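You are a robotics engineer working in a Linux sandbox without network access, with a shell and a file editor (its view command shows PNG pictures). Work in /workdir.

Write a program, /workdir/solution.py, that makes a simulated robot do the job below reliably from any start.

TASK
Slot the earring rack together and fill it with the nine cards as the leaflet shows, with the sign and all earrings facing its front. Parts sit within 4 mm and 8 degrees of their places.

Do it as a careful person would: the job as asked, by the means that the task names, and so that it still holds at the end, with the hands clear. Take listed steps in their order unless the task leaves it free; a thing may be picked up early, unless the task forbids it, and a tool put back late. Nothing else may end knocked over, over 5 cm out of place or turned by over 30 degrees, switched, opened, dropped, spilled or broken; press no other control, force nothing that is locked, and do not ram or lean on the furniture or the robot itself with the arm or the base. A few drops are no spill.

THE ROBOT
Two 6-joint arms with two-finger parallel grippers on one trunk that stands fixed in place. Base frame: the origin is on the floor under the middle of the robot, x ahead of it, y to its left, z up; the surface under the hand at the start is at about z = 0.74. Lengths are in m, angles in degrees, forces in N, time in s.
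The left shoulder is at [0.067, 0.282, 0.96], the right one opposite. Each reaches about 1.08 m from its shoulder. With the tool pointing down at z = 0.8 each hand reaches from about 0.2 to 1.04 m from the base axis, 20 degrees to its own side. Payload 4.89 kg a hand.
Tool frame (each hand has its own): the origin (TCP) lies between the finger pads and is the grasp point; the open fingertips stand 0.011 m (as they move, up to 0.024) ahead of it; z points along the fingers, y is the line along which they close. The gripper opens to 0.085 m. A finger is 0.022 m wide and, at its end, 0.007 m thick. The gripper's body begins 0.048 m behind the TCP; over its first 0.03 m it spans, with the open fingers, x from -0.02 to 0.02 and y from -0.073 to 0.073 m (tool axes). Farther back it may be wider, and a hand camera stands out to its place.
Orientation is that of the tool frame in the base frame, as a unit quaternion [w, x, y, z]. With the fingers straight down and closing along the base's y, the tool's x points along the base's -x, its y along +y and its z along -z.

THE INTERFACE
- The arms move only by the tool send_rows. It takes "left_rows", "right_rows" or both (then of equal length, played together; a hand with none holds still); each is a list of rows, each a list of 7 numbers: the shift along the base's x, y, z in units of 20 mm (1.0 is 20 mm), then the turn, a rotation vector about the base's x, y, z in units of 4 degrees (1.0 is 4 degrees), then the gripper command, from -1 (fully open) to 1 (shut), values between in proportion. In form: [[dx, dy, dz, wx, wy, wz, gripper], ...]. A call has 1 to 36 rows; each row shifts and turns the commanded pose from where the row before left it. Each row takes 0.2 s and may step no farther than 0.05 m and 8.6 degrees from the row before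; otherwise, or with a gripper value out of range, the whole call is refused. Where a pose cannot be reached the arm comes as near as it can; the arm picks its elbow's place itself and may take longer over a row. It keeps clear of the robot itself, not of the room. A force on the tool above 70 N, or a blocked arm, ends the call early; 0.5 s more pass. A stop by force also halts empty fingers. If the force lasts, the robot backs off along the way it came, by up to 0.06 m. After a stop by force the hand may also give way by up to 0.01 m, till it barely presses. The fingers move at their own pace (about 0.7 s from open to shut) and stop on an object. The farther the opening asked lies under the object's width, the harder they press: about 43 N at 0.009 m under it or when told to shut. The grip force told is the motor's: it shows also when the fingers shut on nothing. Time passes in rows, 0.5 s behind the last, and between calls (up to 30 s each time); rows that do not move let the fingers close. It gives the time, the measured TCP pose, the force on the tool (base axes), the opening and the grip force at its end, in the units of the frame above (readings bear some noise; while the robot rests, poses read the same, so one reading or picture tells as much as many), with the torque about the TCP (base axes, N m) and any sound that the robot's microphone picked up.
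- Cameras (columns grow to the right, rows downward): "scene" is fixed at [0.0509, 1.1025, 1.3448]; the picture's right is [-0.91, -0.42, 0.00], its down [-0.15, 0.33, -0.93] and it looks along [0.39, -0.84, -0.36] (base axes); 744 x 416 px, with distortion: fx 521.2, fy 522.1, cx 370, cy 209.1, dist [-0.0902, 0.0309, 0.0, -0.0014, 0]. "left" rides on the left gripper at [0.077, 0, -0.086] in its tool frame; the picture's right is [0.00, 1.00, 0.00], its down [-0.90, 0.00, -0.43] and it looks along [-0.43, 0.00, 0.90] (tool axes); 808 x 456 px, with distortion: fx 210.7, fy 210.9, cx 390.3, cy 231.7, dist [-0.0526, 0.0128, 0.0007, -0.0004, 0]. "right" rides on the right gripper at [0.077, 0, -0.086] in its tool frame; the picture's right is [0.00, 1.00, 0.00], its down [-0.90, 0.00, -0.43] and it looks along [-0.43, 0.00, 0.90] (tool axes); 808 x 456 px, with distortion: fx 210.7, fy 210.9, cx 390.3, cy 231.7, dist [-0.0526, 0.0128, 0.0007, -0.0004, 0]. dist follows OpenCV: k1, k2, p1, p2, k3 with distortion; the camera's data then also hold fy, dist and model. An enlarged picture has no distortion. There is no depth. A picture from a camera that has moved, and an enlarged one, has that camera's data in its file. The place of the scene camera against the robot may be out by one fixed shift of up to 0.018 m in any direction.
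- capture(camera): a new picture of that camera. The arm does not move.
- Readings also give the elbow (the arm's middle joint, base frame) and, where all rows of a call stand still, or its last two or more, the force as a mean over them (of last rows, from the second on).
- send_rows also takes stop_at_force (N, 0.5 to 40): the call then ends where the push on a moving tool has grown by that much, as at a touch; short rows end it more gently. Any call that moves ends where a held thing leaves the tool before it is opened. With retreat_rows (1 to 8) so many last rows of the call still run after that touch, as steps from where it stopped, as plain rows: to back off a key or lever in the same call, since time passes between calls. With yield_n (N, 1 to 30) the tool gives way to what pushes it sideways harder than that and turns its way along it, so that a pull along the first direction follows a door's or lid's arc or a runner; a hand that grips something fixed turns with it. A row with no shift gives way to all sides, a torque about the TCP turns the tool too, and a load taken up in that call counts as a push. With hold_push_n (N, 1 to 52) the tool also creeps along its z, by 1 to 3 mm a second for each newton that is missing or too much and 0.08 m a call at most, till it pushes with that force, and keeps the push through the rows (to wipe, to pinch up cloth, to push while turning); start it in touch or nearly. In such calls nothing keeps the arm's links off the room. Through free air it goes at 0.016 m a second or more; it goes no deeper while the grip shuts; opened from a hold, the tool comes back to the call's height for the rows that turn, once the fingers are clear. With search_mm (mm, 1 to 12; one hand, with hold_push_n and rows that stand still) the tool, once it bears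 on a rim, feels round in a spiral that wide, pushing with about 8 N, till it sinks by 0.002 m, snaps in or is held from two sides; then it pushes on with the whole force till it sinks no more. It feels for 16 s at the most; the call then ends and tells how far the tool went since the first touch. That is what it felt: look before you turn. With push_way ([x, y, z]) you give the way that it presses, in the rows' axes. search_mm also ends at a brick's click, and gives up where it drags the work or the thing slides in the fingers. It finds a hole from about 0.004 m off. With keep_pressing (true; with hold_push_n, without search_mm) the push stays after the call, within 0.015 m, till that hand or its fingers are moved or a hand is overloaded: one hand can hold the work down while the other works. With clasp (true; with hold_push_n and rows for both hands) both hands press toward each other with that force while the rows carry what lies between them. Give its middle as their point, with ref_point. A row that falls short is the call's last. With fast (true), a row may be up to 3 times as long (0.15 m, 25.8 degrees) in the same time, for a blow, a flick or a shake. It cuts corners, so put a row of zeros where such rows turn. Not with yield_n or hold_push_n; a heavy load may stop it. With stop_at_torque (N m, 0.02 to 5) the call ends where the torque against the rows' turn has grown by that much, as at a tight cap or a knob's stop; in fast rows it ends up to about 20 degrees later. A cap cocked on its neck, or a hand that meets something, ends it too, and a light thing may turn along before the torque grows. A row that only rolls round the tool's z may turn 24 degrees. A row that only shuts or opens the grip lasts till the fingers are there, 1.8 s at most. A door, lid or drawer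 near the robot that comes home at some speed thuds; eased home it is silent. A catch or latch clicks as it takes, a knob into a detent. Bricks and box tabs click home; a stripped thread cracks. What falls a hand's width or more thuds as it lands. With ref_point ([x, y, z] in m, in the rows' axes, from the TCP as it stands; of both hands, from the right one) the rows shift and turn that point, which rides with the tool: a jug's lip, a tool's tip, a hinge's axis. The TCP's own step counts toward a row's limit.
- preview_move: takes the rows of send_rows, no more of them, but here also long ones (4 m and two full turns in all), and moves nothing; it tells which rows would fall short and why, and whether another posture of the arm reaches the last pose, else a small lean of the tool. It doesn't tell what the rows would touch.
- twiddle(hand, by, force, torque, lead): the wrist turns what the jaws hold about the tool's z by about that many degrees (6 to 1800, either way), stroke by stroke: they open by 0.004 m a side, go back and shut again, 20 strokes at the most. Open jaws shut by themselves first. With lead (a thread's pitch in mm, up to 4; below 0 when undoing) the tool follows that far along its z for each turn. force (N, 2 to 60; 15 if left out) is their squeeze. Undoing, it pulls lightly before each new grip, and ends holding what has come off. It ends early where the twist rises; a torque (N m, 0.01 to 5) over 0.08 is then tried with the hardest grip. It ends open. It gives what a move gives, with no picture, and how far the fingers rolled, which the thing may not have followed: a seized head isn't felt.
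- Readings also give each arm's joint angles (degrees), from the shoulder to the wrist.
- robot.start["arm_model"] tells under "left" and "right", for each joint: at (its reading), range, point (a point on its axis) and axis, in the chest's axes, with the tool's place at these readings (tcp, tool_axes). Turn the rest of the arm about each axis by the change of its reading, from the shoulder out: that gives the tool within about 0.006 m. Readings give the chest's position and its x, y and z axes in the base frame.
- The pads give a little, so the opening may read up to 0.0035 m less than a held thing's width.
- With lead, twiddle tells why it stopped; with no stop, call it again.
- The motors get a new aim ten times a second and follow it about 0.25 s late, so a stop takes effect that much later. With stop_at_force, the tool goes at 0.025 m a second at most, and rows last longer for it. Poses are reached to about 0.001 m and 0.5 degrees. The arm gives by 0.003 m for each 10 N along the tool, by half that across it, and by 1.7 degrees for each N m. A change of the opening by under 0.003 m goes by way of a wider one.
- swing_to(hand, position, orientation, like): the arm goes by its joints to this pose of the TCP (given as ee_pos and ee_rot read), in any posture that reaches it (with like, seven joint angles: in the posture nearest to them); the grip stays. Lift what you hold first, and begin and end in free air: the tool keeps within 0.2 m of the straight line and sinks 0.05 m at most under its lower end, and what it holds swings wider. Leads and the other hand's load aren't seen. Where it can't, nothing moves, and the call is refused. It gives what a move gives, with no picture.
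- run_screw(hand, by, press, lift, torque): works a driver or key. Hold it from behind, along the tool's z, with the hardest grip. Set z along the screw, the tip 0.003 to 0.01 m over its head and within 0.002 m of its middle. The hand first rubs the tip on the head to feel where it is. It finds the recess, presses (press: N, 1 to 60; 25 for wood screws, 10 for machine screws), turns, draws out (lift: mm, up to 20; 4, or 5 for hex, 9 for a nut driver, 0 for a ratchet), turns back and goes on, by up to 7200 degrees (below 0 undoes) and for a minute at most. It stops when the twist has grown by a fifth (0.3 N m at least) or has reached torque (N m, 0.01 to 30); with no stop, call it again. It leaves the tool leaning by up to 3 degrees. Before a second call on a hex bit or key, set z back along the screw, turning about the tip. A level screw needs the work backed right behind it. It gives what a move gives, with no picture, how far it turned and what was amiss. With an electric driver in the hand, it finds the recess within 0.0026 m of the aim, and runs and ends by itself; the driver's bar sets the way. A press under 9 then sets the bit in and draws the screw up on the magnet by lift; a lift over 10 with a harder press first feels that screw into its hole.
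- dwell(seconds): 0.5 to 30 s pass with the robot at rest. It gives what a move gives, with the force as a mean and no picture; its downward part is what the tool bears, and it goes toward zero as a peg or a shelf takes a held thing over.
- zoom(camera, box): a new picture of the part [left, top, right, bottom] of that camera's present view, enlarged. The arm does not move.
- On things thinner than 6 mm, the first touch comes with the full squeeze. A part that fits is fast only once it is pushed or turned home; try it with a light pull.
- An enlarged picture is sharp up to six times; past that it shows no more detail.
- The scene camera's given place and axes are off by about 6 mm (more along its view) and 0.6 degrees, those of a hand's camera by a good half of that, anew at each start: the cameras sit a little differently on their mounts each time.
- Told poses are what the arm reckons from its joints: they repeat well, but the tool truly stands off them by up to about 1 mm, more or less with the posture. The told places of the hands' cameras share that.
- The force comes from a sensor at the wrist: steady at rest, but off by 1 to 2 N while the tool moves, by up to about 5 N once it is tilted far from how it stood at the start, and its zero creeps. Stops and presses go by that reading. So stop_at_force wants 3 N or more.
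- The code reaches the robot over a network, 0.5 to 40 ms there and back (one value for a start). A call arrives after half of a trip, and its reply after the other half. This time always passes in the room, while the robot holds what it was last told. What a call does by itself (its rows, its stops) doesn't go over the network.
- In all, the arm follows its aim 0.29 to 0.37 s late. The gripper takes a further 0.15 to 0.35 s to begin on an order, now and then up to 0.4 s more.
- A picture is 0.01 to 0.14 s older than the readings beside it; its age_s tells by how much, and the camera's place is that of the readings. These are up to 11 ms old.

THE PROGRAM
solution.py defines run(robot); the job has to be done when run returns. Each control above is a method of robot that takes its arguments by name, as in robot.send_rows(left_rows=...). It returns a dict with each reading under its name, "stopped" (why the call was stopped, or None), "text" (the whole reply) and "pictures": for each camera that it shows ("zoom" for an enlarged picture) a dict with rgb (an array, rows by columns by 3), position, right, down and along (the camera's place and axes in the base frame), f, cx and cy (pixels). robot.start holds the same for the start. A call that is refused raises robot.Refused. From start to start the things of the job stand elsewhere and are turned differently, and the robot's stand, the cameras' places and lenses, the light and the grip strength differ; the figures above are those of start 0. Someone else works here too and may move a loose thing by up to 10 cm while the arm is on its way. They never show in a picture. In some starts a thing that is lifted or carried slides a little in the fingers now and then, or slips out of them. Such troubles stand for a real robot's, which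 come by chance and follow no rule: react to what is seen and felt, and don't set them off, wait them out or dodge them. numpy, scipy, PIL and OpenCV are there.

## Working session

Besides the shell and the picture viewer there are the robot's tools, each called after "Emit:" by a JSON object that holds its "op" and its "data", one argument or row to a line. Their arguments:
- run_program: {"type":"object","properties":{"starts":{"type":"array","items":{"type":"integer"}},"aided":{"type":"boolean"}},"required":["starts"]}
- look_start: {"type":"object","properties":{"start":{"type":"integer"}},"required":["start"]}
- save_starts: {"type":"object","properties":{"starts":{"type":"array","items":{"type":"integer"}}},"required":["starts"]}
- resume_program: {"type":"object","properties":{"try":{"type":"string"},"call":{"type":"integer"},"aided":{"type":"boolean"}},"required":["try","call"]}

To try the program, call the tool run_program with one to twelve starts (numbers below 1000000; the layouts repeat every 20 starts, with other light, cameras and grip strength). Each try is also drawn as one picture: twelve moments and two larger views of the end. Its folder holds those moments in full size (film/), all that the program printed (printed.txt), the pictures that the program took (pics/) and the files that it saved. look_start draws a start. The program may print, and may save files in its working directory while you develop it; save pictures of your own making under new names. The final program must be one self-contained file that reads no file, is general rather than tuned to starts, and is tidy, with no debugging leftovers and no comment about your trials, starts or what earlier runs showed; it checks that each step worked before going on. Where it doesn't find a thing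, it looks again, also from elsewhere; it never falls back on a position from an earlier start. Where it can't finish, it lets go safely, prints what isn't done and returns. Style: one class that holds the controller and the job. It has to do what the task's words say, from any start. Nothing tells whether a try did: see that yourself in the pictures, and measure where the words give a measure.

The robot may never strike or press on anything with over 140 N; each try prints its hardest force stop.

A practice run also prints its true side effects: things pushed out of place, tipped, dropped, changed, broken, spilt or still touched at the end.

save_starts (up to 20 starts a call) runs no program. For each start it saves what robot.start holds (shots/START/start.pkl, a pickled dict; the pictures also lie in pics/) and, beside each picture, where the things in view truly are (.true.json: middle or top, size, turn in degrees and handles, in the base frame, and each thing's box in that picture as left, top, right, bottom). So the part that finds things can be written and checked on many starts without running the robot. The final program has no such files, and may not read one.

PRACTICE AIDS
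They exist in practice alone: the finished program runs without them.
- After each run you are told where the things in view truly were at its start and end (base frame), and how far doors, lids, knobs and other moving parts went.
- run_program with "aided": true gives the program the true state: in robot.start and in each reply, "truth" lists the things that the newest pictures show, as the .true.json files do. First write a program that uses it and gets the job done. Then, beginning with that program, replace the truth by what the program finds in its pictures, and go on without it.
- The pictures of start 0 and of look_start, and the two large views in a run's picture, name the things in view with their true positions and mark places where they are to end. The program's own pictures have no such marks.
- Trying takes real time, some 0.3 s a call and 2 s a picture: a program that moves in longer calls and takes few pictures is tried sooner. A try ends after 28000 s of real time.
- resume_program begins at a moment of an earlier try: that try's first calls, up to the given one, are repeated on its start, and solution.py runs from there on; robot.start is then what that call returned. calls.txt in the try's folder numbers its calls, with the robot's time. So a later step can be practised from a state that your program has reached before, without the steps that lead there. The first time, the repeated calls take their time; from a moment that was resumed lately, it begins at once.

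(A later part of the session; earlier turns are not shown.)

```bash
cd /workdir && cat src/p2_find.py
```

```text
    # ------------------------------------------------------------------ finding things by their colours

    def colours_at(self, views, points, screens=()):
        """The colours, against the table's, that these points show in these pictures."""
        found = []
        for view in views:
            columns, rows = np.rint(self.project(view, points[self.in_sight(view, points, screens)])[0]).astype(int).T
            found.append(view.colours[rows, columns] - self.table_colour[view.hand])
        return np.concatenate(found)

    def note_table(self, views):
        """Takes the table's colour from the cooler half of what one hand's pictures show of it."""
        hand = views[0].hand
        self.table_colour[hand] = np.zeros(3, np.float32)
        found = self.colours_at(views, grid(range(400, 900, 10), range(-400, 300, 10), [TABLE]))
        self.table_colour[hand] = np.median(found[found[:, 0] < np.percentile(found[:, 0], 70)], axis=0)

    def wall(self, views, lines):
        """Of these lines on the table, from near to far, a point of the one along which it meets a wall."""
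        shades = [self.colours_at(views, line)[:, 2] for line in lines]
        profile = np.array([np.median(shade) if len(shade) > 5 else np.nan for shade in shades])
        crease = np.nan_to_num(np.minimum(profile[:-8], profile[8:]) - profile[4:-4])
        return lines[3 + crease.argmax() if crease.max() > 0.1 else 0][0]

    def tint_images(self, view, tints):
        """How well each pixel fits each colour, and last where the hand leaves the view free."""
        free = np.isinf(self.depth_image(view, self.loads(view))).astype(np.float32)
        colours = view.colours - self.table_colour[view.hand]
        images = []
        for tint in tints:
            low, high = np.array(TINTS[tint], np.float32).T
            inside = np.minimum(colours - low, high - colours) / np.float32([0.1, 0.04, 0.3])
            images.append(np.clip(inside.min(axis=2) + 0.5, 0, 1) * free)
        return [*images, free]

    def candidates(self, views, thing, centre, radius, yaws, count):
        """The likeliest poses of a thing with all that stands in it, within a square on the table, by their colours."""
        cell, group = 4.0, self.group(thing)
        rest = shift(z=thing.pose[2, 3]) @ inv(upright(thing.pose)) @ thing.pose
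        probes = [(tint, weight / sum(other.kind == member.kind for other in group),
                   carry(rest @ inv(thing.pose) @ member.pose, points))
                  for member in group for tint, weight, points in PROBES[member.kind] if member is thing or weight > 0]
        border = int(max(np.linalg.norm(points[:, :2], axis=1).max() for _, _, points in probes) / cell) + 2
        size = 2 * int(radius / cell) + 1
        corner = np.array(centre[:2]) - cell * (size // 2)
        tints = sorted({tint for tint, _, _ in probes})
        images = [self.tint_images(view, tints) for view in views]
        maps = {}
        for z in {round(z) for _, _, points in probes for z in points[:, 2]}:
            plane = np.array([[cell, 0, corner[0] - cell * border], [0, cell, corner[1] - cell * border], [0, 0, z], [0, 0, 1]])
            total = 0
            for view, layers in zip(views, images):
                warp = np.array([[view.f, 0, view.centre[0]], [0, view.f, view.centre[1]], [0, 0, 1]]) @ (inv(self.eye(view)) @ plane)[:3]
                cells = np.arange(size + 2 * border)
                ahead = warp[2, 0] * cells + warp[2, 1] * cells[:, None] + warp[2, 2] > 30
                total += ahead * np.float32([cv2.warpPerspective(layer, warp, ahead.shape, flags=cv2.INTER_LINEAR | cv2.WARP_INVERSE_MAP)
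                                             for layer in layers])
            maps[z] = dict(zip(tints, total[:-1] / (total[-1] + 0.1)))
        best, best_yaw = np.full((size, size), -9, np.float32), np.zeros((size, size))
        for yaw in yaws:
            score = np.zeros((size, size), np.float32)
            for tint, weight, points in probes:
                for x, y, z in carry(turn(z=yaw), points):
                    column, row = border + round(x / cell), border + round(y / cell)
                    score += weight / len(points) * maps[round(z)][tint][row:row + size, column:column + size]
            best_yaw[score > best] = yaw
            best = np.maximum(best, score)
        places = corner + cell * np.dstack(np.meshgrid(np.arange(size), np.arange(size)))
        extent = np.abs(carry(rest, corners(thing.model))[:, :2]).max(axis=0)
        found = []
        while len(found) < count and best.max() > 0.4:
            peak = np.unravel_index(best.argmax(), best.shape)
            pose = shift(*places[peak]) @ turn(z=best_yaw[peak])
            found.append(pose @ rest)
            offsets = np.abs((places - places[peak]) @ pose[:2, :2])
            alike = np.abs((best_yaw - best_yaw[peak] + 90) % 180 - 90) < 20
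            best[np.all(offsets < extent + 8, axis=2) | alike & np.all(offsets < 2 * extent, axis=2)] = -9
        return found

    def search(self, views, thing, centre, radius, yaws, count=1):
        """Up to count poses for a thing: found by its colours, and borne out by its edges."""
        fits = [self.fit(views, self.group_model(thing), pose, (6, 6, 0.3, 0.05, 0.05, 3), (9, 9, 0, 0, 0, 5), frame=upright(pose))
                for pose in self.candidates(views, thing, centre, radius, yaws, count + 1)]
        return [fit.pose for fit in sorted(fits, key=lambda fit: -fit.match)[:count] if fit.match > 0.46]

    # ------------------------------------------------------------------ finding a part that may lie in any way

    def clues(self, view, screens):
        """What a picture shows besides the screens: the distances to new edges, by direction, and to covered table."""
        edges = cv2.Canny(*(np.int16(np.clip(30 * slope / view.grain, -20000, 20000)) for slope in view.slopes), 120, 220, L2gradient=True) > 0
        known = np.zeros(edges.shape, np.uint8)
        points = along_edges(joined(screens), 20000)[0]
        columns, rows = np.rint(self.project(view, points[self.in_sight(view, points, screens)])[0]).astype(int).T
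        known[rows, columns] = 1
        scale = view.f / (self.eye(view)[2, 3] - TABLE)
        depth = self.depth_image(view, screens)
        edges &= (cv2.dilate(known, np.ones((2 * int(scale) + 3,) * 2)) == 0) & (depth > 120)
        edges &= np.isinf(depth) | (depth < self.depth_image(view, [screen for screen in screens if screen[0] is MODELS["leaflet"]]))
        slope_u, slope_v = view.slopes
        doubled = np.arctan2(np.sum(-2 * slope_u * slope_v, axis=2), np.sum(slope_v ** 2 - slope_u ** 2, axis=2))
        masks = [~edges | (np.cos(doubled - 2 * np.pi * k / DIRECTIONS) < np.cos(0.6)) for k in range(DIRECTIONS)]
        masks.append(np.isinf(depth) & (self.tint_images(view, ["bare"])[0] > 0.5))
        distances = [cv2.distanceTransform(mask.astype(np.uint8), cv2.DIST_L2, 3) / scale for mask in masks]
        return SimpleNamespace(view=view, depth=depth, distances=distances, scale=scale)

    def likeness(self, clue, model, poses, slack):
        """How well a model at each of these poses lies on a picture's new edges, within slack, and off bare table."""
        near = [np.maximum(1 - distance / slack, 0) for distance in clue.distances]
        layers = [layer - cv2.blur(layer, (int(8 * slack * clue.scale) | 1,) * 2) for layer in near[:-1]] + [2 * near[-1] - 2]
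        layers, depth = (np.pad(images, ((0, 0), (1, 1), (1, 1))) for images in (np.float32(layers), clue.depth[None]))
        points, ways = along_edges(model, int(10 + 70 / slack))
        points = np.r_[points, within_boxes(model, 8)]
        view, scores = clue.view, []
        for chunk in np.array_split(np.float32(inv(self.eye(view))[:3]) @ poses, len(poses) // 4000 + 1):
            x, y, z = chunk.transpose(1, 0, 2) @ np.float32(np.c_[points, np.ones(len(points))].T)
            dx, dy, dz = chunk[..., :3].transpose(1, 0, 2) @ np.float32(ways.T)
            x, y, count = x / np.maximum(z, 1), y / np.maximum(z, 1), len(ways)
            layer = np.full(x.shape, DIRECTIONS)
            layer[:, :count] = np.rint(np.arctan2(dy - y[:, :count] * dz, dx - x[:, :count] * dz) * (DIRECTIONS / np.pi)).astype(int) % DIRECTIONS
            columns, rows = (np.clip(np.float32(view.f) * a + np.float32(centre + 1.5), 0, size - 1).astype(int)
                             for a, centre, size in zip((x, y), view.centre, depth.shape[:0:-1]))
            evidence = layers[layer, rows, columns] * (z < depth[0, rows, columns] + slack)
            scores.append(evidence[:, :count].mean(axis=1) + evidence[:, count:].mean(axis=1))
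        return np.concatenate(scores)

    def hunt(self, views, part, centre, radius, guesses):
        """The likeliest poses of a part round a place, with their scores: many are drawn by lot, the good ones improved."""
        lot, count = self.lot, 400000
        clues = [self.clues(view, self.obstacles(part)) for view in views]
        pivot, half = shift(*middle(part.model)), extent(part.model)
        model = joined([(part.model, inv(pivot))])
        leans = np.c_[lot.uniform(-180, 180, count), np.maximum(lot.uniform(-50, 90, count), 0)]
        poses = np.tile(np.eye(4, dtype=np.float32), (count, 1, 1))
        poses[:, :3, :3] = Rotation.from_euler("ZX", leans, degrees=True).as_matrix() @ lot.choice(CUBE_TURNS, count)[:, :3, :3]
        poses[:, :2, 3] = centre[:2] + lot.uniform(-radius, radius, (count, 2))
        poses[:, 2, 3] = TABLE + np.abs(poses[:, 2, :3]) @ half + lot.choice([4, 4, 24, 110], count) * lot.uniform(0, 1, count)
        poses[:200] = lot.choice(guesses, 200) @ pivot
        levers = np.sqrt(np.sum(half ** 2) - half ** 2)
        for slack, kept, tries in ((10, count, 1), (8, 8000, 16), (6, 3000, 30), (4.5, 1000, 60), (3.5, 400, 80), (2.5, 200, 120), (2, 100, 150)):
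            steps = np.tile(np.eye(4, dtype=np.float32), (tries, 1, 1))
            spread = slack * np.linspace(0, 1, tries)[:, None] * lot.normal(size=(tries, 6))
            steps[:, :3, 3], steps[:, :3, :3] = 0.7 * spread[:, :3], Rotation.from_rotvec(spread[:, 3:] / levers).as_matrix()
            trials = (poses[:kept, None] @ steps).reshape(-1, 4, 4)
            trials[:, 2, 3] = np.maximum(trials[:, 2, 3], TABLE - 2 + np.abs(trials[:, 2, :3]) @ half)
            scores = sum(self.likeness(clue, model, trials, slack) for clue in clues).reshape(-1, tries) / len(views)
            order = np.argsort(-scores.max(axis=1))
            poses, scores = trials[order * tries + scores.argmax(axis=1)[order]], scores.max(axis=1)[order]
        apart = [k for k in range(len(poses)) if np.all(np.linalg.norm(poses[:k, :3, 3] - poses[k, :3, 3], axis=1) > 3)]
        return [(to_pose(to_six(poses[k])) @ inv(pivot), scores[k]) for k in apart[:6]]

    def facing(self, views, part, pose):
        """From 1 if the colours of a part's front show where this pose puts them to -1 if not; 0 if they are hidden."""
        found = self.colours_at(views, carry(pose, KINDS[part.kind].marks), [(part.model, pose), *self.obstacles(part)])
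        return np.sum(np.sign(np.abs(found[:, 1] - found[:, 0] / 7) - 0.13)) / max(len(found), 10)

    def best_turn(self, views, part, pose, former):
        """Of the ways to turn a part over within its outline, the one that its edges and colours bear out best."""
        pivot, half = shift(*middle(part.model)), extent(part.model)
        turns = [pose @ pivot @ way @ inv(pivot) for way in CUBE_TURNS if np.allclose(np.abs(way[:3, :3]) @ half, half, atol=1)]
        fits = [self.fit(views, part.model, turned, (1, 1, 1, 2, 2, 2), None, self.obstacles(part), pose @ pivot) for turned in turns]
        most = max(fit.samples for fit in fits) + 1
        merits = [(fit.match - 0.4) * fit.samples / most + 0.3 * self.facing(views, part, fit.pose)
                  + 0.002 * np.sum(fit.pose[:3, :3] * former[:3, :3]) for fit in fits]
        self.note("TURNS", np.array(merits), np.array([fit.match for fit in fits]))
        return fits[int(np.argmax(merits))].pose
```

```bash
cd /workdir && cat src/p3_stock.py
```

```text
    # ------------------------------------------------------------------ what is on the table

    def add(self, kind, pose, host=None):
        thing = SimpleNamespace(kind=kind, name=kind, model=MODELS[kind], pose=pose, host=host,
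                                grasp=None, held=None, origin=None, seat=None, astray=False, sure=True)
        self.things.append(thing)
        return thing

    def group(self, thing):
        """A thing with all that stands in it."""
        return [thing, *(other for other in self.things if other.host is thing)]

    def group_model(self, thing):
        return joined([(member.model, inv(thing.pose) @ member.pose) for member in self.group(thing)])

    def shift_group(self, thing, pose):
        motion = pose @ inv(thing.pose)
        for member in self.group(thing):
            member.pose = motion @ member.pose

    def loads(self, view):
        """What the hands hold in this picture, as pairs of a model and its pose."""
        return [(part.model, view.tools[hand] @ part.held) for hand, part in self.load.items() if part is not None]

    def refit(self, views, thing, spread, search=None):
        """Brings the pose of a thing, and of all that stands in it, up to date; tells whether it was seen."""
        screens = self.obstacles(*self.group(thing)) + self.loads(views[0])
        fit = self.fit(views, self.group_model(thing), thing.pose, spread, search, screens, shift(*thing.pose[:3, 3]))
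        if fit.match > 0.45:
            self.shift_group(thing, fit.pose)
        return fit.match > 0.45

    def survey(self, stations):
        """Pictures from well above the table, by each hand from its own side."""
        views = []
        for hand, side in SIDE.items():
            for x, y, yaw, tilt in stations:
                self.travel(hand, pointing(x, side * y, 1080, side * yaw, tilt))
                views.append(self.picture(hand))
            self.park(hand)
        return views

    @staticmethod
    def looking(target, yaw, tilt, distance):
        """The pose of a hand whose camera looks at a point from this side and this far."""
        pose = pointing(0, 0, 0, yaw, tilt)
        return shift(*(target - distance * (pose @ turn(y=-19))[:3, 2] - (pose @ CAMERA)[:3, 3])) @ pose

    def vantage(self, hand, target, yaw, tilt, distance):
        """Brings the hand's camera to look at a point from this side, or tells that it cannot."""
        for scale in (1.0, 1.15, 1.3, 1.5):
            goal = self.looking(target, yaw, tilt, scale * distance)
            if self.reaches(hand, goal) and self.room(hand, [goal], self.outline(hand), self.scenery()) > 20:
                return self.make_way(hand, goal)
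        return False

    def views_round(self, target, radius):
        """Pictures of a place from above and from all sides, by the nearer hand or else by the other."""
        views = []
        for hand in sorted(SIDE, key=lambda hand: -SIDE[hand] * target[1]):
            for yaw, tilt in ((0, 15), (-90, 15), (0, -19), (0, -50), (90, -50), (90, 15), (45, 15), (-45, 15)):
                if len(views) < 5 and self.vantage(hand, target, SIDE[hand] * yaw, tilt, 190 + radius):
                    views.append(self.picture(hand, target + radius * grid((-1, 1), (-1, 1), (-0.3, 0.3))))
        if not views:
            raise Setback("no hand can look at the place")
        for thing in self.things:
            if thing.host is None and not thing.astray and thing.kind != "leaflet":
                self.refit(views, thing, (3, 3, 0.7, 0.1, 0.1, 1.5), (5, 5, 0, 0, 0, 2))
        return views

    def take_stock(self):
        """Finds everything on the table, looking from more places as long as something is missing."""
        views = self.survey([(540, 250, 0, 0), (780, 250, 0, 5), (650, 100, 90, 0)])
        for hand in SIDE:
            self.note_table([view for view in views if view.hand == hand])
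        ahead = self.wall(views, [grid([x], range(0, 400, 10), [TABLE]) for x in range(930, 1300, 5)])[0]
        right = self.wall(views, [grid(range(350, 720, 10), [y], [TABLE]) for y in range(-545, -850, -5)])[1]
        self.corner = corner_shape(ahead, right)
        missing = {}
        for kind, (count, height, part, places) in STOCK.items():
            missing[kind] = [self.add(kind, shift(z=TABLE + height)) for _ in range(count)]
            for place in places:
                self.add(part, shift(z=TABLE + height) @ shift(*place), missing[kind][0])
        for stations in ([], [(430, 120, 0, 0), (660, 60, 0, 10)], [(620, 330, -60, 0), (760, 150, 50, 5)]):
            views += self.survey(stations) if missing else []
            for kind, things in list(missing.items()):
                yaws = range(0, 360 if kind in ("panel holder", "leaflet") else 180, 3)
                poses = self.search(views, things[0], (700, -30), 520, yaws, len(things))
                if len(poses) == len(things):
                    for thing, pose in zip(missing.pop(kind), poses):
                        self.shift_group(thing, pose)
        if missing:
            raise Setback("not found: " + ", ".join(missing))
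        self.base = self.things[0]
        self.base.pose = self.front_first(views, self.base.pose)
        for hand in SIDE:
            self.calibrate(hand)
        for thing in self.things:
            if thing.host is None and thing.kind not in ("base", "leaflet"):
                self.refit(views, thing, (6, 6, 0.3, 0.05, 0.05, 3), (6, 6, 0, 0, 0, 3))
        self.read_sign()
        self.read_cards()

    def find_again(self, hand, thing):
        """Looks from above, and from more and more sides, for a thing that has been moved."""
        views, centre, yaw = [], thing.pose[:3, 3], heading(thing.pose)
        others = [other for other in self.things if other is not thing and other.kind == thing.kind and other.host is None]
        for swing in (0, 60, -60, 120, -120):
            if not self.vantage(hand, centre, swing - SIDE[hand] * 15, 0 if swing else 10, 400):
                continue
            views.append(self.picture(hand, centre + rectangle(230, 230, 0)))
            poses = self.search(views, thing, centre, 140, yaw + np.arange(-60, 61, 3), 1 + len(others))
            poses = [pose for pose in poses if all(np.linalg.norm((pose - other.pose)[:3, 3]) > 20 for other in others)]
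            if poses:
                return self.shift_group(thing, min(poses, key=lambda pose: np.linalg.norm(pose[:3, 3] - centre)))
        raise Setback("the %s was not found again" % thing.name)

    def locate(self, part):
        """Finds a part that has gone astray, in wider and wider circles round the place where it was lost."""
        pivot = shift(*middle(part.model))
        holder, home = part.origin
        centre, size = np.r_[(part.pose @ pivot)[:2, 3], TABLE + 35], np.linalg.norm(extent(part.model))
        for radius in (75, 150, 260):
            views = self.views_round(centre, radius + 0.7 * size)
            found = [(score, self.fit(views, part.model, pose, (3, 3, 3, 4, 4, 4), None, self.obstacles(part), pose @ pivot))
                     for pose, score in self.hunt(views, part, centre, radius, [part.pose, holder.pose @ home])]
            score, fit = max(found, key=lambda pair: pair[0] + pair[1].match)
            self.note("HUNT", part.name, [(round(float(a), 2), round(float(b.match), 2), (b.pose @ pivot)[:3, 3].round()) for a, b in found[:4]])
            if score > 0.12 and fit.match > 0.55 and score + fit.match > 0.9:
                break
        else:
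            raise Setback("the %s was not found again" % part.name)
        part.pose, part.astray = self.best_turn(views, part, fit.pose, part.pose), False
        self.settle(views, part)
        part.sure = part.pose[2, 2] > 0.97 and (part.kind != "card" or self.facing(views, part, part.pose) > 0.3)
        part.host = holder if holder is not part and np.linalg.norm((part.pose - holder.pose @ home)[:3, 3]) < 12 and part.sure else None
        self.note("LOCATE", part.name, (part.pose @ pivot)[:3, 3], "y", part.pose[:3, 1], "z", part.pose[:3, 2], part.sure, part.host is not None)

    def settle(self, views, part):
        """Makes the pose of a part that lies flat on the table exactly level."""
        pivot = shift(*middle(part.model))
        up = max(part.pose[:3, :3].T * np.sign(part.pose[2, :3])[:, None], key=lambda axis: axis[2])
        level = shift(*(part.pose @ pivot)[:3, 3]) @ turn(*np.degrees(np.cross(up, [0, 0, 1])))
        level = level @ shift(*-(part.pose @ pivot)[:3, 3]) @ part.pose
        height = carry(level, corners(part.model))[:, 2].min() - TABLE
        if up[2] > np.cos(np.radians(min(6, 150 / extent(part.model).max()))) and height < 3:
            part.pose = shift(z=-height) @ level
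            self.refit(views, part, (3, 3, 0.01, 0.01, 0.01, 3))

    def front_first(self, views, pose):
        """The base's pose, turned so that its brass plate lies at the front."""
        strip = grid(range(-24, 25, 4), [-72], [12])
        plain = np.median(self.colours_at(views, carry(pose, strip + [0, 40, 0])), axis=0)
        poses = [pose, pose @ turn(z=180)]
        contrasts = [np.linalg.norm((self.colours_at(views, carry(p, np.r_[strip - [0, 2, 0], strip + [0, 2, 0]])) - plain)
                                    * [1, 3, 1], axis=1).mean() for p in poses]
        return poses[int(np.argmax(contrasts))]

    def calibrate(self, hand):
        """Finds how the hand's camera sits on its mount, from pictures of the base taken from several sides."""
        for _ in range(3):
            views = []
            for yaw, tilt in ((0, 0), (0, -25), (90, -25), (90, 5), (-90, 5), (-90, -25), (0, 25), (45, 10), (-45, 10)):
                if len(views) < 6 and self.vantage(hand, self.base.pose[:3, 3], SIDE[hand] * yaw, tilt, 320):
                    views.append(self.picture(hand, carry(self.base.pose, corners(BASE)), 12))
            agreeing = [self.solve_mount(hand, views, search) for search in ((11, 11, 14, 0, 0, 0), (4, 4, 4, 0, 0, 0), None)]
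            if agreeing[-1] >= max(len(views) - 1, 4):
                return
            self.find_again(hand, self.base)
        raise Setback("the camera of the %s hand could not be calibrated" % hand)

    def solve_mount(self, hand, views, search):
        """Sets the camera's mount and the base's pose so that these pictures agree; tells how many of them do."""
        sightings = []
        for view in views:
            fit = self.fit([view], BASE, self.base.pose, (8, 8, 8, 1, 1, 3), search, self.obstacles(self.base))
            scatter = 4 * np.linalg.inv(fit.information + 1e-3 * np.eye(6)) + np.diag([0.4] * 3 + [0.04] * 3) ** 2
            if fit.match > 0.5:
                sightings.append((view.told, inv(self.eye(view)) @ fit.pose, np.linalg.cholesky(np.linalg.inv(scatter)).T))

        def base_at(x):
            return shift(x[6], x[7], TABLE + 6 + x[8]) @ turn(z=x[9])

        def residuals(x):
            misses = [weight @ to_six(inv(told @ to_pose(x[:6]) @ seen) @ base_at(x)) for told, seen, weight in sightings]
            return np.concatenate([x[:3] / 5, x[3:6] / 0.35, x[8:9], *misses])

        if len(sightings) < 3:
            return 0
        start = np.r_[to_six(self.mount[hand]), self.base.pose[:2, 3], 0, heading(self.base.pose)]
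        solution = least_squares(residuals, start, loss="soft_l1", f_scale=1.5)
        self.mount[hand], self.base.pose = to_pose(solution.x[:6]), base_at(solution.x)
        return int(np.sum(np.abs(solution.fun[7:]).reshape(-1, 6).max(axis=1) < 4))

    def face_view(self, thing, tilt, distance):
        """A picture of a holder with its parts from the side nearer to the robot, which becomes its front."""
        if thing.pose[:2, 1] @ thing.pose[:2, 3] < 0:
            for member in self.group(thing):
                member.pose = member.pose @ turn(z=180)
        for swing in (0, 20, -20):
            for hand in sorted(SIDE, key=lambda hand: -SIDE[hand] * thing.pose[1, 3]):
                if self.vantage(hand, thing.pose[:3, 3] + [0, 0, 30], heading(thing.pose) + 90 + swing, tilt, distance):
                    view = self.picture(hand, carry(thing.pose, corners(self.group_model(thing))))
                    if self.refit([view], thing, (4, 4, 0.3, 0.05, 0.05, 2), (6, 6, 0, 0, 0, 3)):
                        return view
                    self.find_again(hand, thing)
                    break
        raise Setback("the %s could not be seen" % thing.name)

    def read_sign(self):
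        """Tells the sign's green front from its plain back."""
        sign = next(thing for thing in self.things if thing.kind == "sign")
        view = self.face_view(sign.host, 25, 260)
        face = self.colours_at([view], carry(sign.pose, grid(range(-88, 89, 8), [-2], (20, 30, 40))))
        if np.median(face[:, 0] - 2 * face[:, 1]) > 0.1:
            sign.pose = sign.pose @ turn(z=180)

    def read_cards(self):
        """Tells the cards' colours, and on which side their earrings hang."""
        cards = [thing for thing in self.things if thing.kind == "card"]
        view = self.face_view(cards[0].host, 14, 240)
        plain = []
        for card in cards:
            plain.append(np.median(self.colours_at([view], carry(card.pose, grid(range(-18, 19, 3), [-1], (52, 55, 58)))), axis=0))
            drops = self.colours_at([view], carry(card.pose, grid((-11, -10, -9, 9, 10, 11), [-4], range(24, 32))))
            if np.percentile(np.linalg.norm((drops - plain[-1]) * [1, 2, 0], axis=1), 70) < 0.4:
                card.pose = card.pose @ turn(z=180)
            card.pose = card.pose @ SAG
        self.refit([view], cards[0].host, (3, 3, 0.3, 0.05, 0.05, 1), (3, 3, 0, 0, 0, 0))
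        order = sorted(range(9), key=lambda k: plain[k][2] + plain[k][0])
        order[3:] = sorted(order[3:], key=lambda k: plain[k][0])
        for rank, k in enumerate(order):
            cards[k].name = ("black", "white", "brown")[rank // 3] + " card"
```

```bash
cd /workdir && sed -n 1,270p src/p4_job.py
```

```text
    # ------------------------------------------------------------------ taking a part

    @staticmethod
    def backed(pose, length):
        """A tool pose drawn back and up in the plane between its fingers."""
        return shift(*(length * unit([0, 0, 1] - pose[2, 1] * pose[:3, 1]))) @ pose

    def fits_hand(self, hand, pose, opening, rise, scenery):
        """Whether the hand has room at this pose, and on the way up from it."""
        poses = [self.backed(pose, length) for length in np.linspace(0, rise, 5)]
        return all(self.reaches(hand, pose) for pose in poses) and self.room(hand, poses, hand_shape(opening), scenery) > 2.5

    def strain(self, hand, pose):
        """How unhandy a pose is: far on the other arm's side, at a stretch, or with the wrist wound up."""
        span = self.posture(hand, pose[:3, 3], pose[:3, 2]).span
        return max(-SIDE[hand] * pose[1, 3], 0) / 40 + max(span - 770, 0) / 12 + max(abs(self.roll(hand, pose)) - 140, 0) / 10

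    def distrust(self, hand, grasp):
        """A cost for what has already gone wrong with this hand and this grasp."""
        return sum(3 + 12 * (tried is grasp) for side, tried in self.failed if side == hand)

    def can_take(self, hand, part, grasp):
        """Whether a hand can get to a part, and round it with its fingertips just clear of what the part rests on."""
        pose, lift = stance(part.pose) @ grasp.pose, KINDS[part.kind].lift
        return (self.fits_hand(hand, shift(z=2.5) @ pose, grasp.opening, lift, self.scenery(part))
                and self.route(hand, self.parking(hand), self.backed(pose, lift), hand_shape(grasp.opening), self.scenery()))

    def fits_seat(self, hand, part, grip, width, seat):
        """Whether a hand that holds a part at this pose has room to put it into this seat from above."""
        return grip[2, 2] < -0.5 and abs(grip[2, 1]) < 0.1 and self.fits_hand(
            hand, self.base.pose @ seat @ grip, width + RELEASE, KINDS[part.kind].depth + HOVER, self.scenery(part))

    def can_deliver(self, hand, part, grip, width, seat, start):
        """Whether a hand that holds a part at this pose can bring it from start to its seat, and get away."""
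        scenery = self.scenery(part)
        hover = shift(z=KINDS[part.kind].depth + HOVER) @ self.base.pose @ seat @ grip
        laden = joined([(hand_shape(width), shift()), (part.model, inv(grip))])
        filled = joined([(scenery, shift()), (part.model, self.base.pose @ seat)])
        return (self.fits_seat(hand, part, grip, width, seat) and self.route(hand, start, hover, laden, scenery)
                and self.route(hand, hover, self.parking(hand), hand_shape(width + RELEASE), filled))

    def plan(self, parts, seats):
        """The handiest way for one hand to bring one of these parts to one of these seats: hand, part and grasp."""
        kind = KINDS[parts[0].kind]
        options = []
        for hand, part, grasp, seat in itertools.product(SIDE, parts, kind.grasps, seats):
            strains = (self.strain(hand, shift(z=kind.lift) @ pose @ grasp.pose) for pose in (stance(part.pose), self.base.pose @ seat))
            options.append((grasp.cost + sum(strains) + self.distrust(hand, grasp), hand, part, grasp, seat))
        for _, hand, part, grasp, seat in sorted(options, key=lambda option: option[0]):
            lifted = shift(z=kind.lift) @ stance(part.pose) @ grasp.pose
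            if (lifted[2, 2] < -0.5 and gap(joined([(hand_shape(50), grasp.pose)]), part.model) > 3
                    and self.fits_seat(hand, part, grasp.pose, grasp.width, seat) and self.can_take(hand, part, grasp)
                    and self.can_deliver(hand, part, grasp.pose, grasp.width, seat, lifted)):
                return hand, part, grasp
        return None

    def plan_pinch(self, part):
        """The handiest way to get hold of a part in any way at all: hand, part and grasp."""
        options = []
        for hand, grasp in itertools.product(SIDE, KINDS[part.kind].pinches):
            pose = part.pose @ grasp.pose
            if pose[2, 2] < -0.55:
                options.append((grasp.cost + 10 * pose[2, 2] + self.strain(hand, pose) + self.distrust(hand, grasp), hand, grasp))
        return next(((hand, part, grasp) for _, hand, grasp in sorted(options, key=lambda option: option[0])
                     if self.can_take(hand, part, grasp)), None)

    def grip(self, hand, part, grasp):
        """Shuts the fingers on a part, and takes it for the hand's load if they hold it."""
        self.set_jaws(hand, grasp.shut)
        if not self.holds(hand, grasp) or self.opening(hand) > grasp.width + 7:
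            self.set_jaws(hand, grasp.opening)
            return False
        slip = to_six(inv(self.tool(hand)) @ stance(part.pose) @ grasp.pose) * [1, 0, 1, 0, 1, 0]
        part.grasp, part.held, part.host = grasp, to_pose(slip) @ inv(grasp.pose), None
        self.load[hand], self.load[OTHER[hand]] = part, None
        return True

    def pick(self, hand, part, grasp):
        lift, holder = KINDS[part.kind].lift, part.host or part
        self.jaws[hand] = grasp.opening
        self.travel(hand, self.backed(stance(part.pose) @ grasp.pose, lift))
        view = self.picture(hand, carry(holder.pose, corners(self.group_model(holder))))
        if not self.refit([view], holder, (3, 3, 0.7, 0.1, 0.1, 1.5), (5, 5, 0, 0, 0, 2)) and holder.origin is None:
            self.find_again(hand, holder)
            raise Setback("the %s was not where it had been" % part.name)
        part.origin = part.origin or (holder, inv(holder.pose) @ part.pose)
        aim = self.corrected(hand, stance(part.pose) @ grasp.pose)
        arrived = self.move(hand, self.backed(aim, lift - 6), aim, speed=7, rest=1, stop_at_force=7)
        arrived = arrived or np.linalg.norm((self.tool(hand) - aim)[:3, 3]) < 2.5
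        if arrived and self.grip(hand, part, grasp):
            ways = [shift(z=lift) @ self.aim[hand], self.backed(self.aim[hand], lift)]
            rooms = [self.room(hand, self.between(hand, self.aim[hand], way, 8)[2:], self.outline(hand), self.scenery()) for way in ways]
            if self.move(hand, ways[int(np.argmax(rooms))], speed=12, rest=0, stop_at_force=14):
                return
            self.let_go(hand, self.tool(hand) @ part.held)
        else:
            self.go(hand, self.backed(aim, lift), speed=15)
        self.failed.append((hand, grasp))
        part.host, part.astray = None, True
        raise Setback("the %s could not be taken" % part.name)

    def let_go(self, hand, pose):
        """Opens the fingers round the held part, which now rests at this pose, and draws them up."""
        part, self.load[hand] = self.load[hand], None
        part.pose = pose
        self.set_jaws(hand, part.grasp.width + RELEASE)
        self.go(hand, self.backed(self.aim[hand], KINDS[part.kind].depth + HOVER), speed=15)

    # ------------------------------------------------------------------ parts that lie where no hand gets hold of them

    @staticmethod
    def tipped(card, side, angle):
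        """The pose of a card that lay face down, tipped over its earring towards one side, then over its edge."""
        over_earring, over_edge = shift(16 * side, -5.1), shift(22.5 * side, -0.7)
        return (card @ over_earring @ turn(z=-side * min(angle, SEESAW)) @ inv(over_earring)
                @ over_edge @ turn(z=-side * max(angle - SEESAW, 0)) @ inv(over_edge))

    def plan_tipping(self, card, pose):
        """For a card face down at this pose: the hand that presses one edge down, its poses, and the other's grasp."""
        scenery = self.scenery(card)
        for hand, flip in itertools.product(SIDE, (0, 180)):
            side, other = np.copysign(1, pose[1, 0]) * SIDE[hand], OTHER[hand]
            finger = pose @ turn(z=-side * (RAISED + 2)) @ shift(x=-7.5 * side) @ turn(x=90) @ turn(z=90 + flip) @ shift(z=-24)
            spots = [carry(self.tipped(pose, side, angle), [19.3 * side, 0.7, 32]) for angle in np.linspace(0, SEESAW, 4)]
            presses = [shift(*(spot - pose[:3, 3])) @ finger for spot in spots]
            if self.room(hand, [presses[0], shift(z=30) @ presses[0], self.withdrawn(presses[-1])], hand_shape(0), scenery) < 2.5:
                continue
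            for grasp in KINDS["card"].edge_pinches:
                goal = self.tipped(pose, side, RAISED) @ grasp.pose
                way = [goal, goal @ shift(z=-40), goal @ shift(z=-STAND_OFF), self.withdrawn(goal)]
                if (grasp.pose[0, 2] * side > 0 and self.room(other, way, hand_shape(grasp.opening), scenery) > 2.5
                        and self.room(other, way, hand_shape(grasp.opening), self.swept(hand, presses[-1:], hand_shape(0))) > 4):
                    return SimpleNamespace(hand=hand, side=side, presses=presses, grasp=grasp)
        return None

    @staticmethod
    def withdrawn(pose):
        return shift(z=30) @ pose @ shift(z=-45)

    def tip_up(self, card, tipping):
        """Presses a face-down card's edge to the table with one hand and takes the rising edge with the other."""
        hand, other, side, grasp, lying = tipping.hand, OTHER[tipping.hand], tipping.side, tipping.grasp, card.pose
        self.jaws[hand], self.jaws[other] = 0, grasp.opening
        self.travel(other, self.tipped(lying, side, RAISED) @ grasp.pose @ shift(z=-STAND_OFF))
        if not self.pass_by(hand, shift(z=30) @ tipping.presses[0]):
            raise Setback("the %s hand has no free way" % hand)
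        points = carry(lying, middle(CARD) + grid(*[(-40, 40)] * 3))
        self.refit([self.picture(hand, points)], card, (2, 2, 0.01, 0.01, 0.01, 1), (4, 4, 0, 0, 0, 2))
        presses = [self.corrected(hand, card.pose @ inv(lying) @ press) for press in tipping.presses]
        card.pose, card.astray, edge = self.tipped(card.pose, side, SEESAW), True, shift(22.5 * side, -0.7, 32)
        self.go(hand, shift(z=4) @ presses[0], speed=8)
        self.move(hand, *presses, shift(z=-5) @ presses[-1], speed=1.2, stop_at_force=3.5)
        fit = self.fit_warily([self.picture(other, points), self.picture(hand, points)], CARD, card.pose, (2, 2, 2, 2, 2, 5),
                              ((5, 5, 0, 0, 0, 12),), self.obstacles(card), card.pose @ edge)
        self.note("TIPPED", fit.match, fit.moved)
        if fit.match > 0.5 and abs(fit.moved[5]) < 7:
            card.pose = fit.pose @ edge @ turn(z=-side * (RAISED - SEESAW) - fit.moved[5]) @ inv(edge)
            goal = self.corrected(other, card.pose @ grasp.pose)
            self.go(other, goal @ shift(z=-35), speed=15)
            card.astray = not (self.move(other, goal, speed=6, stop_at_force=5) and self.grip(other, card, grasp))
        for arm in (hand, other):
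            self.go(arm, self.withdrawn(self.aim[arm]), speed=15)
        if card.astray:
            raise Setback("the %s could not be taken by its raised edge" % card.name)

    def openness(self, part, places):
        """How far these places on the table lie from all other things, as far as both hands work well there."""
        outlines = along_edges(joined(self.obstacles(part)), 1500)[0][:, :2]
        distances = np.linalg.norm(places[:, None, :2] - outlines, axis=2).min(axis=1)
        return np.minimum(distances, 150) - np.maximum(np.abs(places[:, :2] - [540, 0]) - [140, 300], 0).sum(axis=1)

    def drags(self, part):
        """Ways for a fingertip on the back of a flat part that take it towards free table, the best first."""
        centre, others = carry(part.pose, middle(part.model)), joined(self.obstacles(part))
        steps = np.array([carry(turn(z=bearing), [length, 0, 0]) for bearing in range(0, 360, 15) for length in (15, 40, 70, 100, 140)])
        merits = self.openness(part, centre + steps) - 0.15 * np.linalg.norm(steps, axis=1) + self.lot.uniform(0, 8, len(steps))
        crosswise = 90 - heading(part.pose) % 180
        for step, angle in itertools.product(steps[np.argsort(-merits)], (crosswise, 0) if part.kind == "card" else [0]):
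            path = [shift(*(centre + share * step)) @ turn(z=share ** 2 * angle) for share in np.linspace(0, 1, 12)]
            if gap(joined([(part.model, shift(z=3) @ pose @ shift(*-centre) @ part.pose) for pose in path[1:]]), others) > 0:
                yield [shift(z=extent(part.model).min() + 4 * (part.kind == "card")) @ pose for pose in path]

    def sweeps(self, card):
        """Ways for a fingertip that catch a leaning card at a lower corner and take its foot away from what it leans on."""
        feet = sorted(carry(card.pose, grid((-22.5, 22.5), [0], (0, 64))), key=lambda point: point[2])[:2]
        foot, far = self.lot.permutation(feet)
        for inset, swing, (first, second) in itertools.product((4, 0, -4), (40, 20), ((foot, far), (far, foot))):
            along = unit((second - first) * [1, 1, 0])
            outward = np.cross(along, [0, 0, 1])
            outward *= np.sign(outward @ (first - carry(card.pose, middle(CARD))))
            steps = [-19 * along, -6 * along, *(length * unit(along + np.tan(np.radians(swing)) * outward) - 6 * along for length in range(10, 71, 10))]
            yield [shift(*(first + step - inset * outward + [0, 0, 2])) @ turn(z=np.degrees(np.arctan2(along[1], along[0]))) for step in steps]

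    def nudge(self, part):
        """Shifts a part towards free table with the shut fingertips: a flat one by its back, a steep card by its foot."""
        scenery, steep = self.scenery(part), part.kind == "card" and abs(part.pose[2, 1]) < np.cos(np.radians(24))
        hands = sorted(SIDE, key=lambda hand: -SIDE[hand] * part.pose[1, 3])
        for stroke, tilt, hand, yaw in itertools.product(itertools.islice(self.sweeps(part) if steep else self.drags(part), 30),
                                                         (0, 20, -20, -45), hands, (90, -90, 0, 180, 45, -45, 135, -135)):
            path = [pose @ pointing(0, 0, 0, yaw, tilt) @ shift(-11 * np.sign(tilt), 0, -24) for pose in stroke]
            above, after = path[0] @ shift(z=-45), path[-1] @ shift(z=-45)
            if (self.room(hand, [shift(z=1.5) @ pose for pose in (above, *path, after)], hand_shape(0), scenery) > 2.5
                    and np.ptp([self.roll(hand, pose) for pose in path]) < 150
                    and self.route(hand, self.parking(hand), above, hand_shape(0), self.scenery())):
                break
        else:
            raise Setback("no hand gets at the %s" % part.name)
        self.note("NUDGE", hand, stroke[0][:3, 3], stroke[-1][:3, 3], heading(stroke[-1]), steep, yaw, tilt)
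        self.jaws[hand] = 0
        self.travel(hand, above)
        part.astray = True
        if steep:
            self.move(hand, *path, speed=8, rest=0, stop_at_force=4)
        else:
            self.move(hand, shift(z=3) @ path[0], shift(z=-8) @ path[0], speed=4, rest=0, stop_at_force=3)
            self.play(hand, [self.aim[hand]] * 4, hold_push_n=6, push_way=[0, 0, -1])
            sunk = shift(z=self.aim[hand][2, 3] - path[0][2, 3])
            self.play(hand, [sunk @ pose for a, b in zip(path, path[1:]) for pose in self.between(hand, a, b, 14)],
                      hold_push_n=6, push_way=[0, 0, -1])
            self.aim[hand], self.lag[hand] = self.tool(hand), np.zeros(6)
            part.pose = stroke[-1] @ inv(stroke[0]) @ part.pose
        self.go(hand, self.aim[hand] @ shift(z=-45), speed=15)

    # ------------------------------------------------------------------ from one hand to the other

    def meet(self, hand, stations, opening, stand_off):
        """Brings the idle hand before one of these poses in the frame of the other's load; tells which, if any."""
        part, other, count = self.load[hand], OTHER[hand], 30000
        tools = np.tile(np.eye(4), (count, 1, 1))
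        tools[:, :3, :3] = Rotation.from_quat(self.lot.normal(size=(count, 4))).as_matrix()
        tools[:, :3, 3] = self.lot.uniform((400, -250, 860), (720, 250, 1100), (count, 3))
        chosen = self.lot.integers(len(stations), size=count)
        seconds = tools @ part.held @ np.array([pose for _, pose in stations])[chosen]
        costs = (np.array([cost for cost, _ in stations])[chosen] / 2 + tools[:, 2, 3] / 100
                 + 3 * (np.linalg.norm(tools[:, :2, 3] - self.base.pose[:2, 3], axis=1) < 170))
        for side, poses in ((hand, tools), (other, seconds)):
            costs += 8 * (1 + poses[:, 2, 2]) ** 2 + 3 * SIDE[side] * poses[:, 1, 2] - poses[:, 0, 2]
        scenery, self.jaws[other] = self.scenery(), opening

        def roomy(k):
            ways = {side: [poses[k], poses[k] @ shift(z=-stand_off)] for side, poses in ((hand, tools), (other, seconds))}
            return (all(self.reaches(side, pose) for side in SIDE for pose in ways[side])
                    and all(self.room(side, ways[side], self.outline(side), scenery) > 25 for side in SIDE)
                    and all(self.room(side, ways[side], shape([], []), self.swept(rest, ways[rest], self.outline(rest))) > 25
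                            for side, rest in OTHER.items()))

        order = sorted(np.argsort(costs)[:1500], key=lambda k: costs[k] + self.strain(hand, tools[k]) + self.strain(other, seconds[k]))
        for k in itertools.islice(filter(roomy, order), 4):
            if self.make_way(hand, tools[k]) and self.pass_by(other, seconds[k] @ shift(z=-stand_off)):
                return chosen[k]
        return None

    def examine(self, hand):
        """Shows the held part to the other hand's camera, to see how it sits in the fingers and which way round."""
        part, other = self.load[hand], OTHER[hand]
        pivot, size = shift(*middle(part.model)), np.linalg.norm(extent(part.model))
        centre = (part.held @ pivot)[:3, 3]
        sides = [side for side in (1, -1) if side * part.held[1, 1] < 0.5]
        stations = [(abs(slant) / 15, inv(part.held) @ shift(*centre) @ turn(x=-90 * side + slant) @ self.looking(np.zeros(3), yaw, -19, 210 + size))
                    for side in sides for slant in (-25, 0, 25) for yaw in range(0, 360, 30)]
        if self.meet(hand, stations, self.jaws[other], 0) is None:
            raise Setback("the %s could not be shown to the other hand" % part.name)
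        tool = self.tool(hand)
        views = [self.picture(side, carry(tool, centre + grid(*[(-size, size)] * 3))) for side in (other, hand)]
        fit = self.fit_warily(views, part.model, tool @ part.held, (4, 1, 5, 1.5, 6, 1.5),
                              ((5, 0, 8, 0, 8, 0), (12, 0, 18, 0, 25, 0)), self.obstacles(), tool @ shift(z=18))
        self.note("EXAMINE", part.name, round(fit.match, 2), fit.moved)
        if fit.match < 0.5:
            raise Setback("the %s was not made out in the fingers" % part.name)
        pose = self.best_turn(views, part, fit.pose, fit.pose)
```

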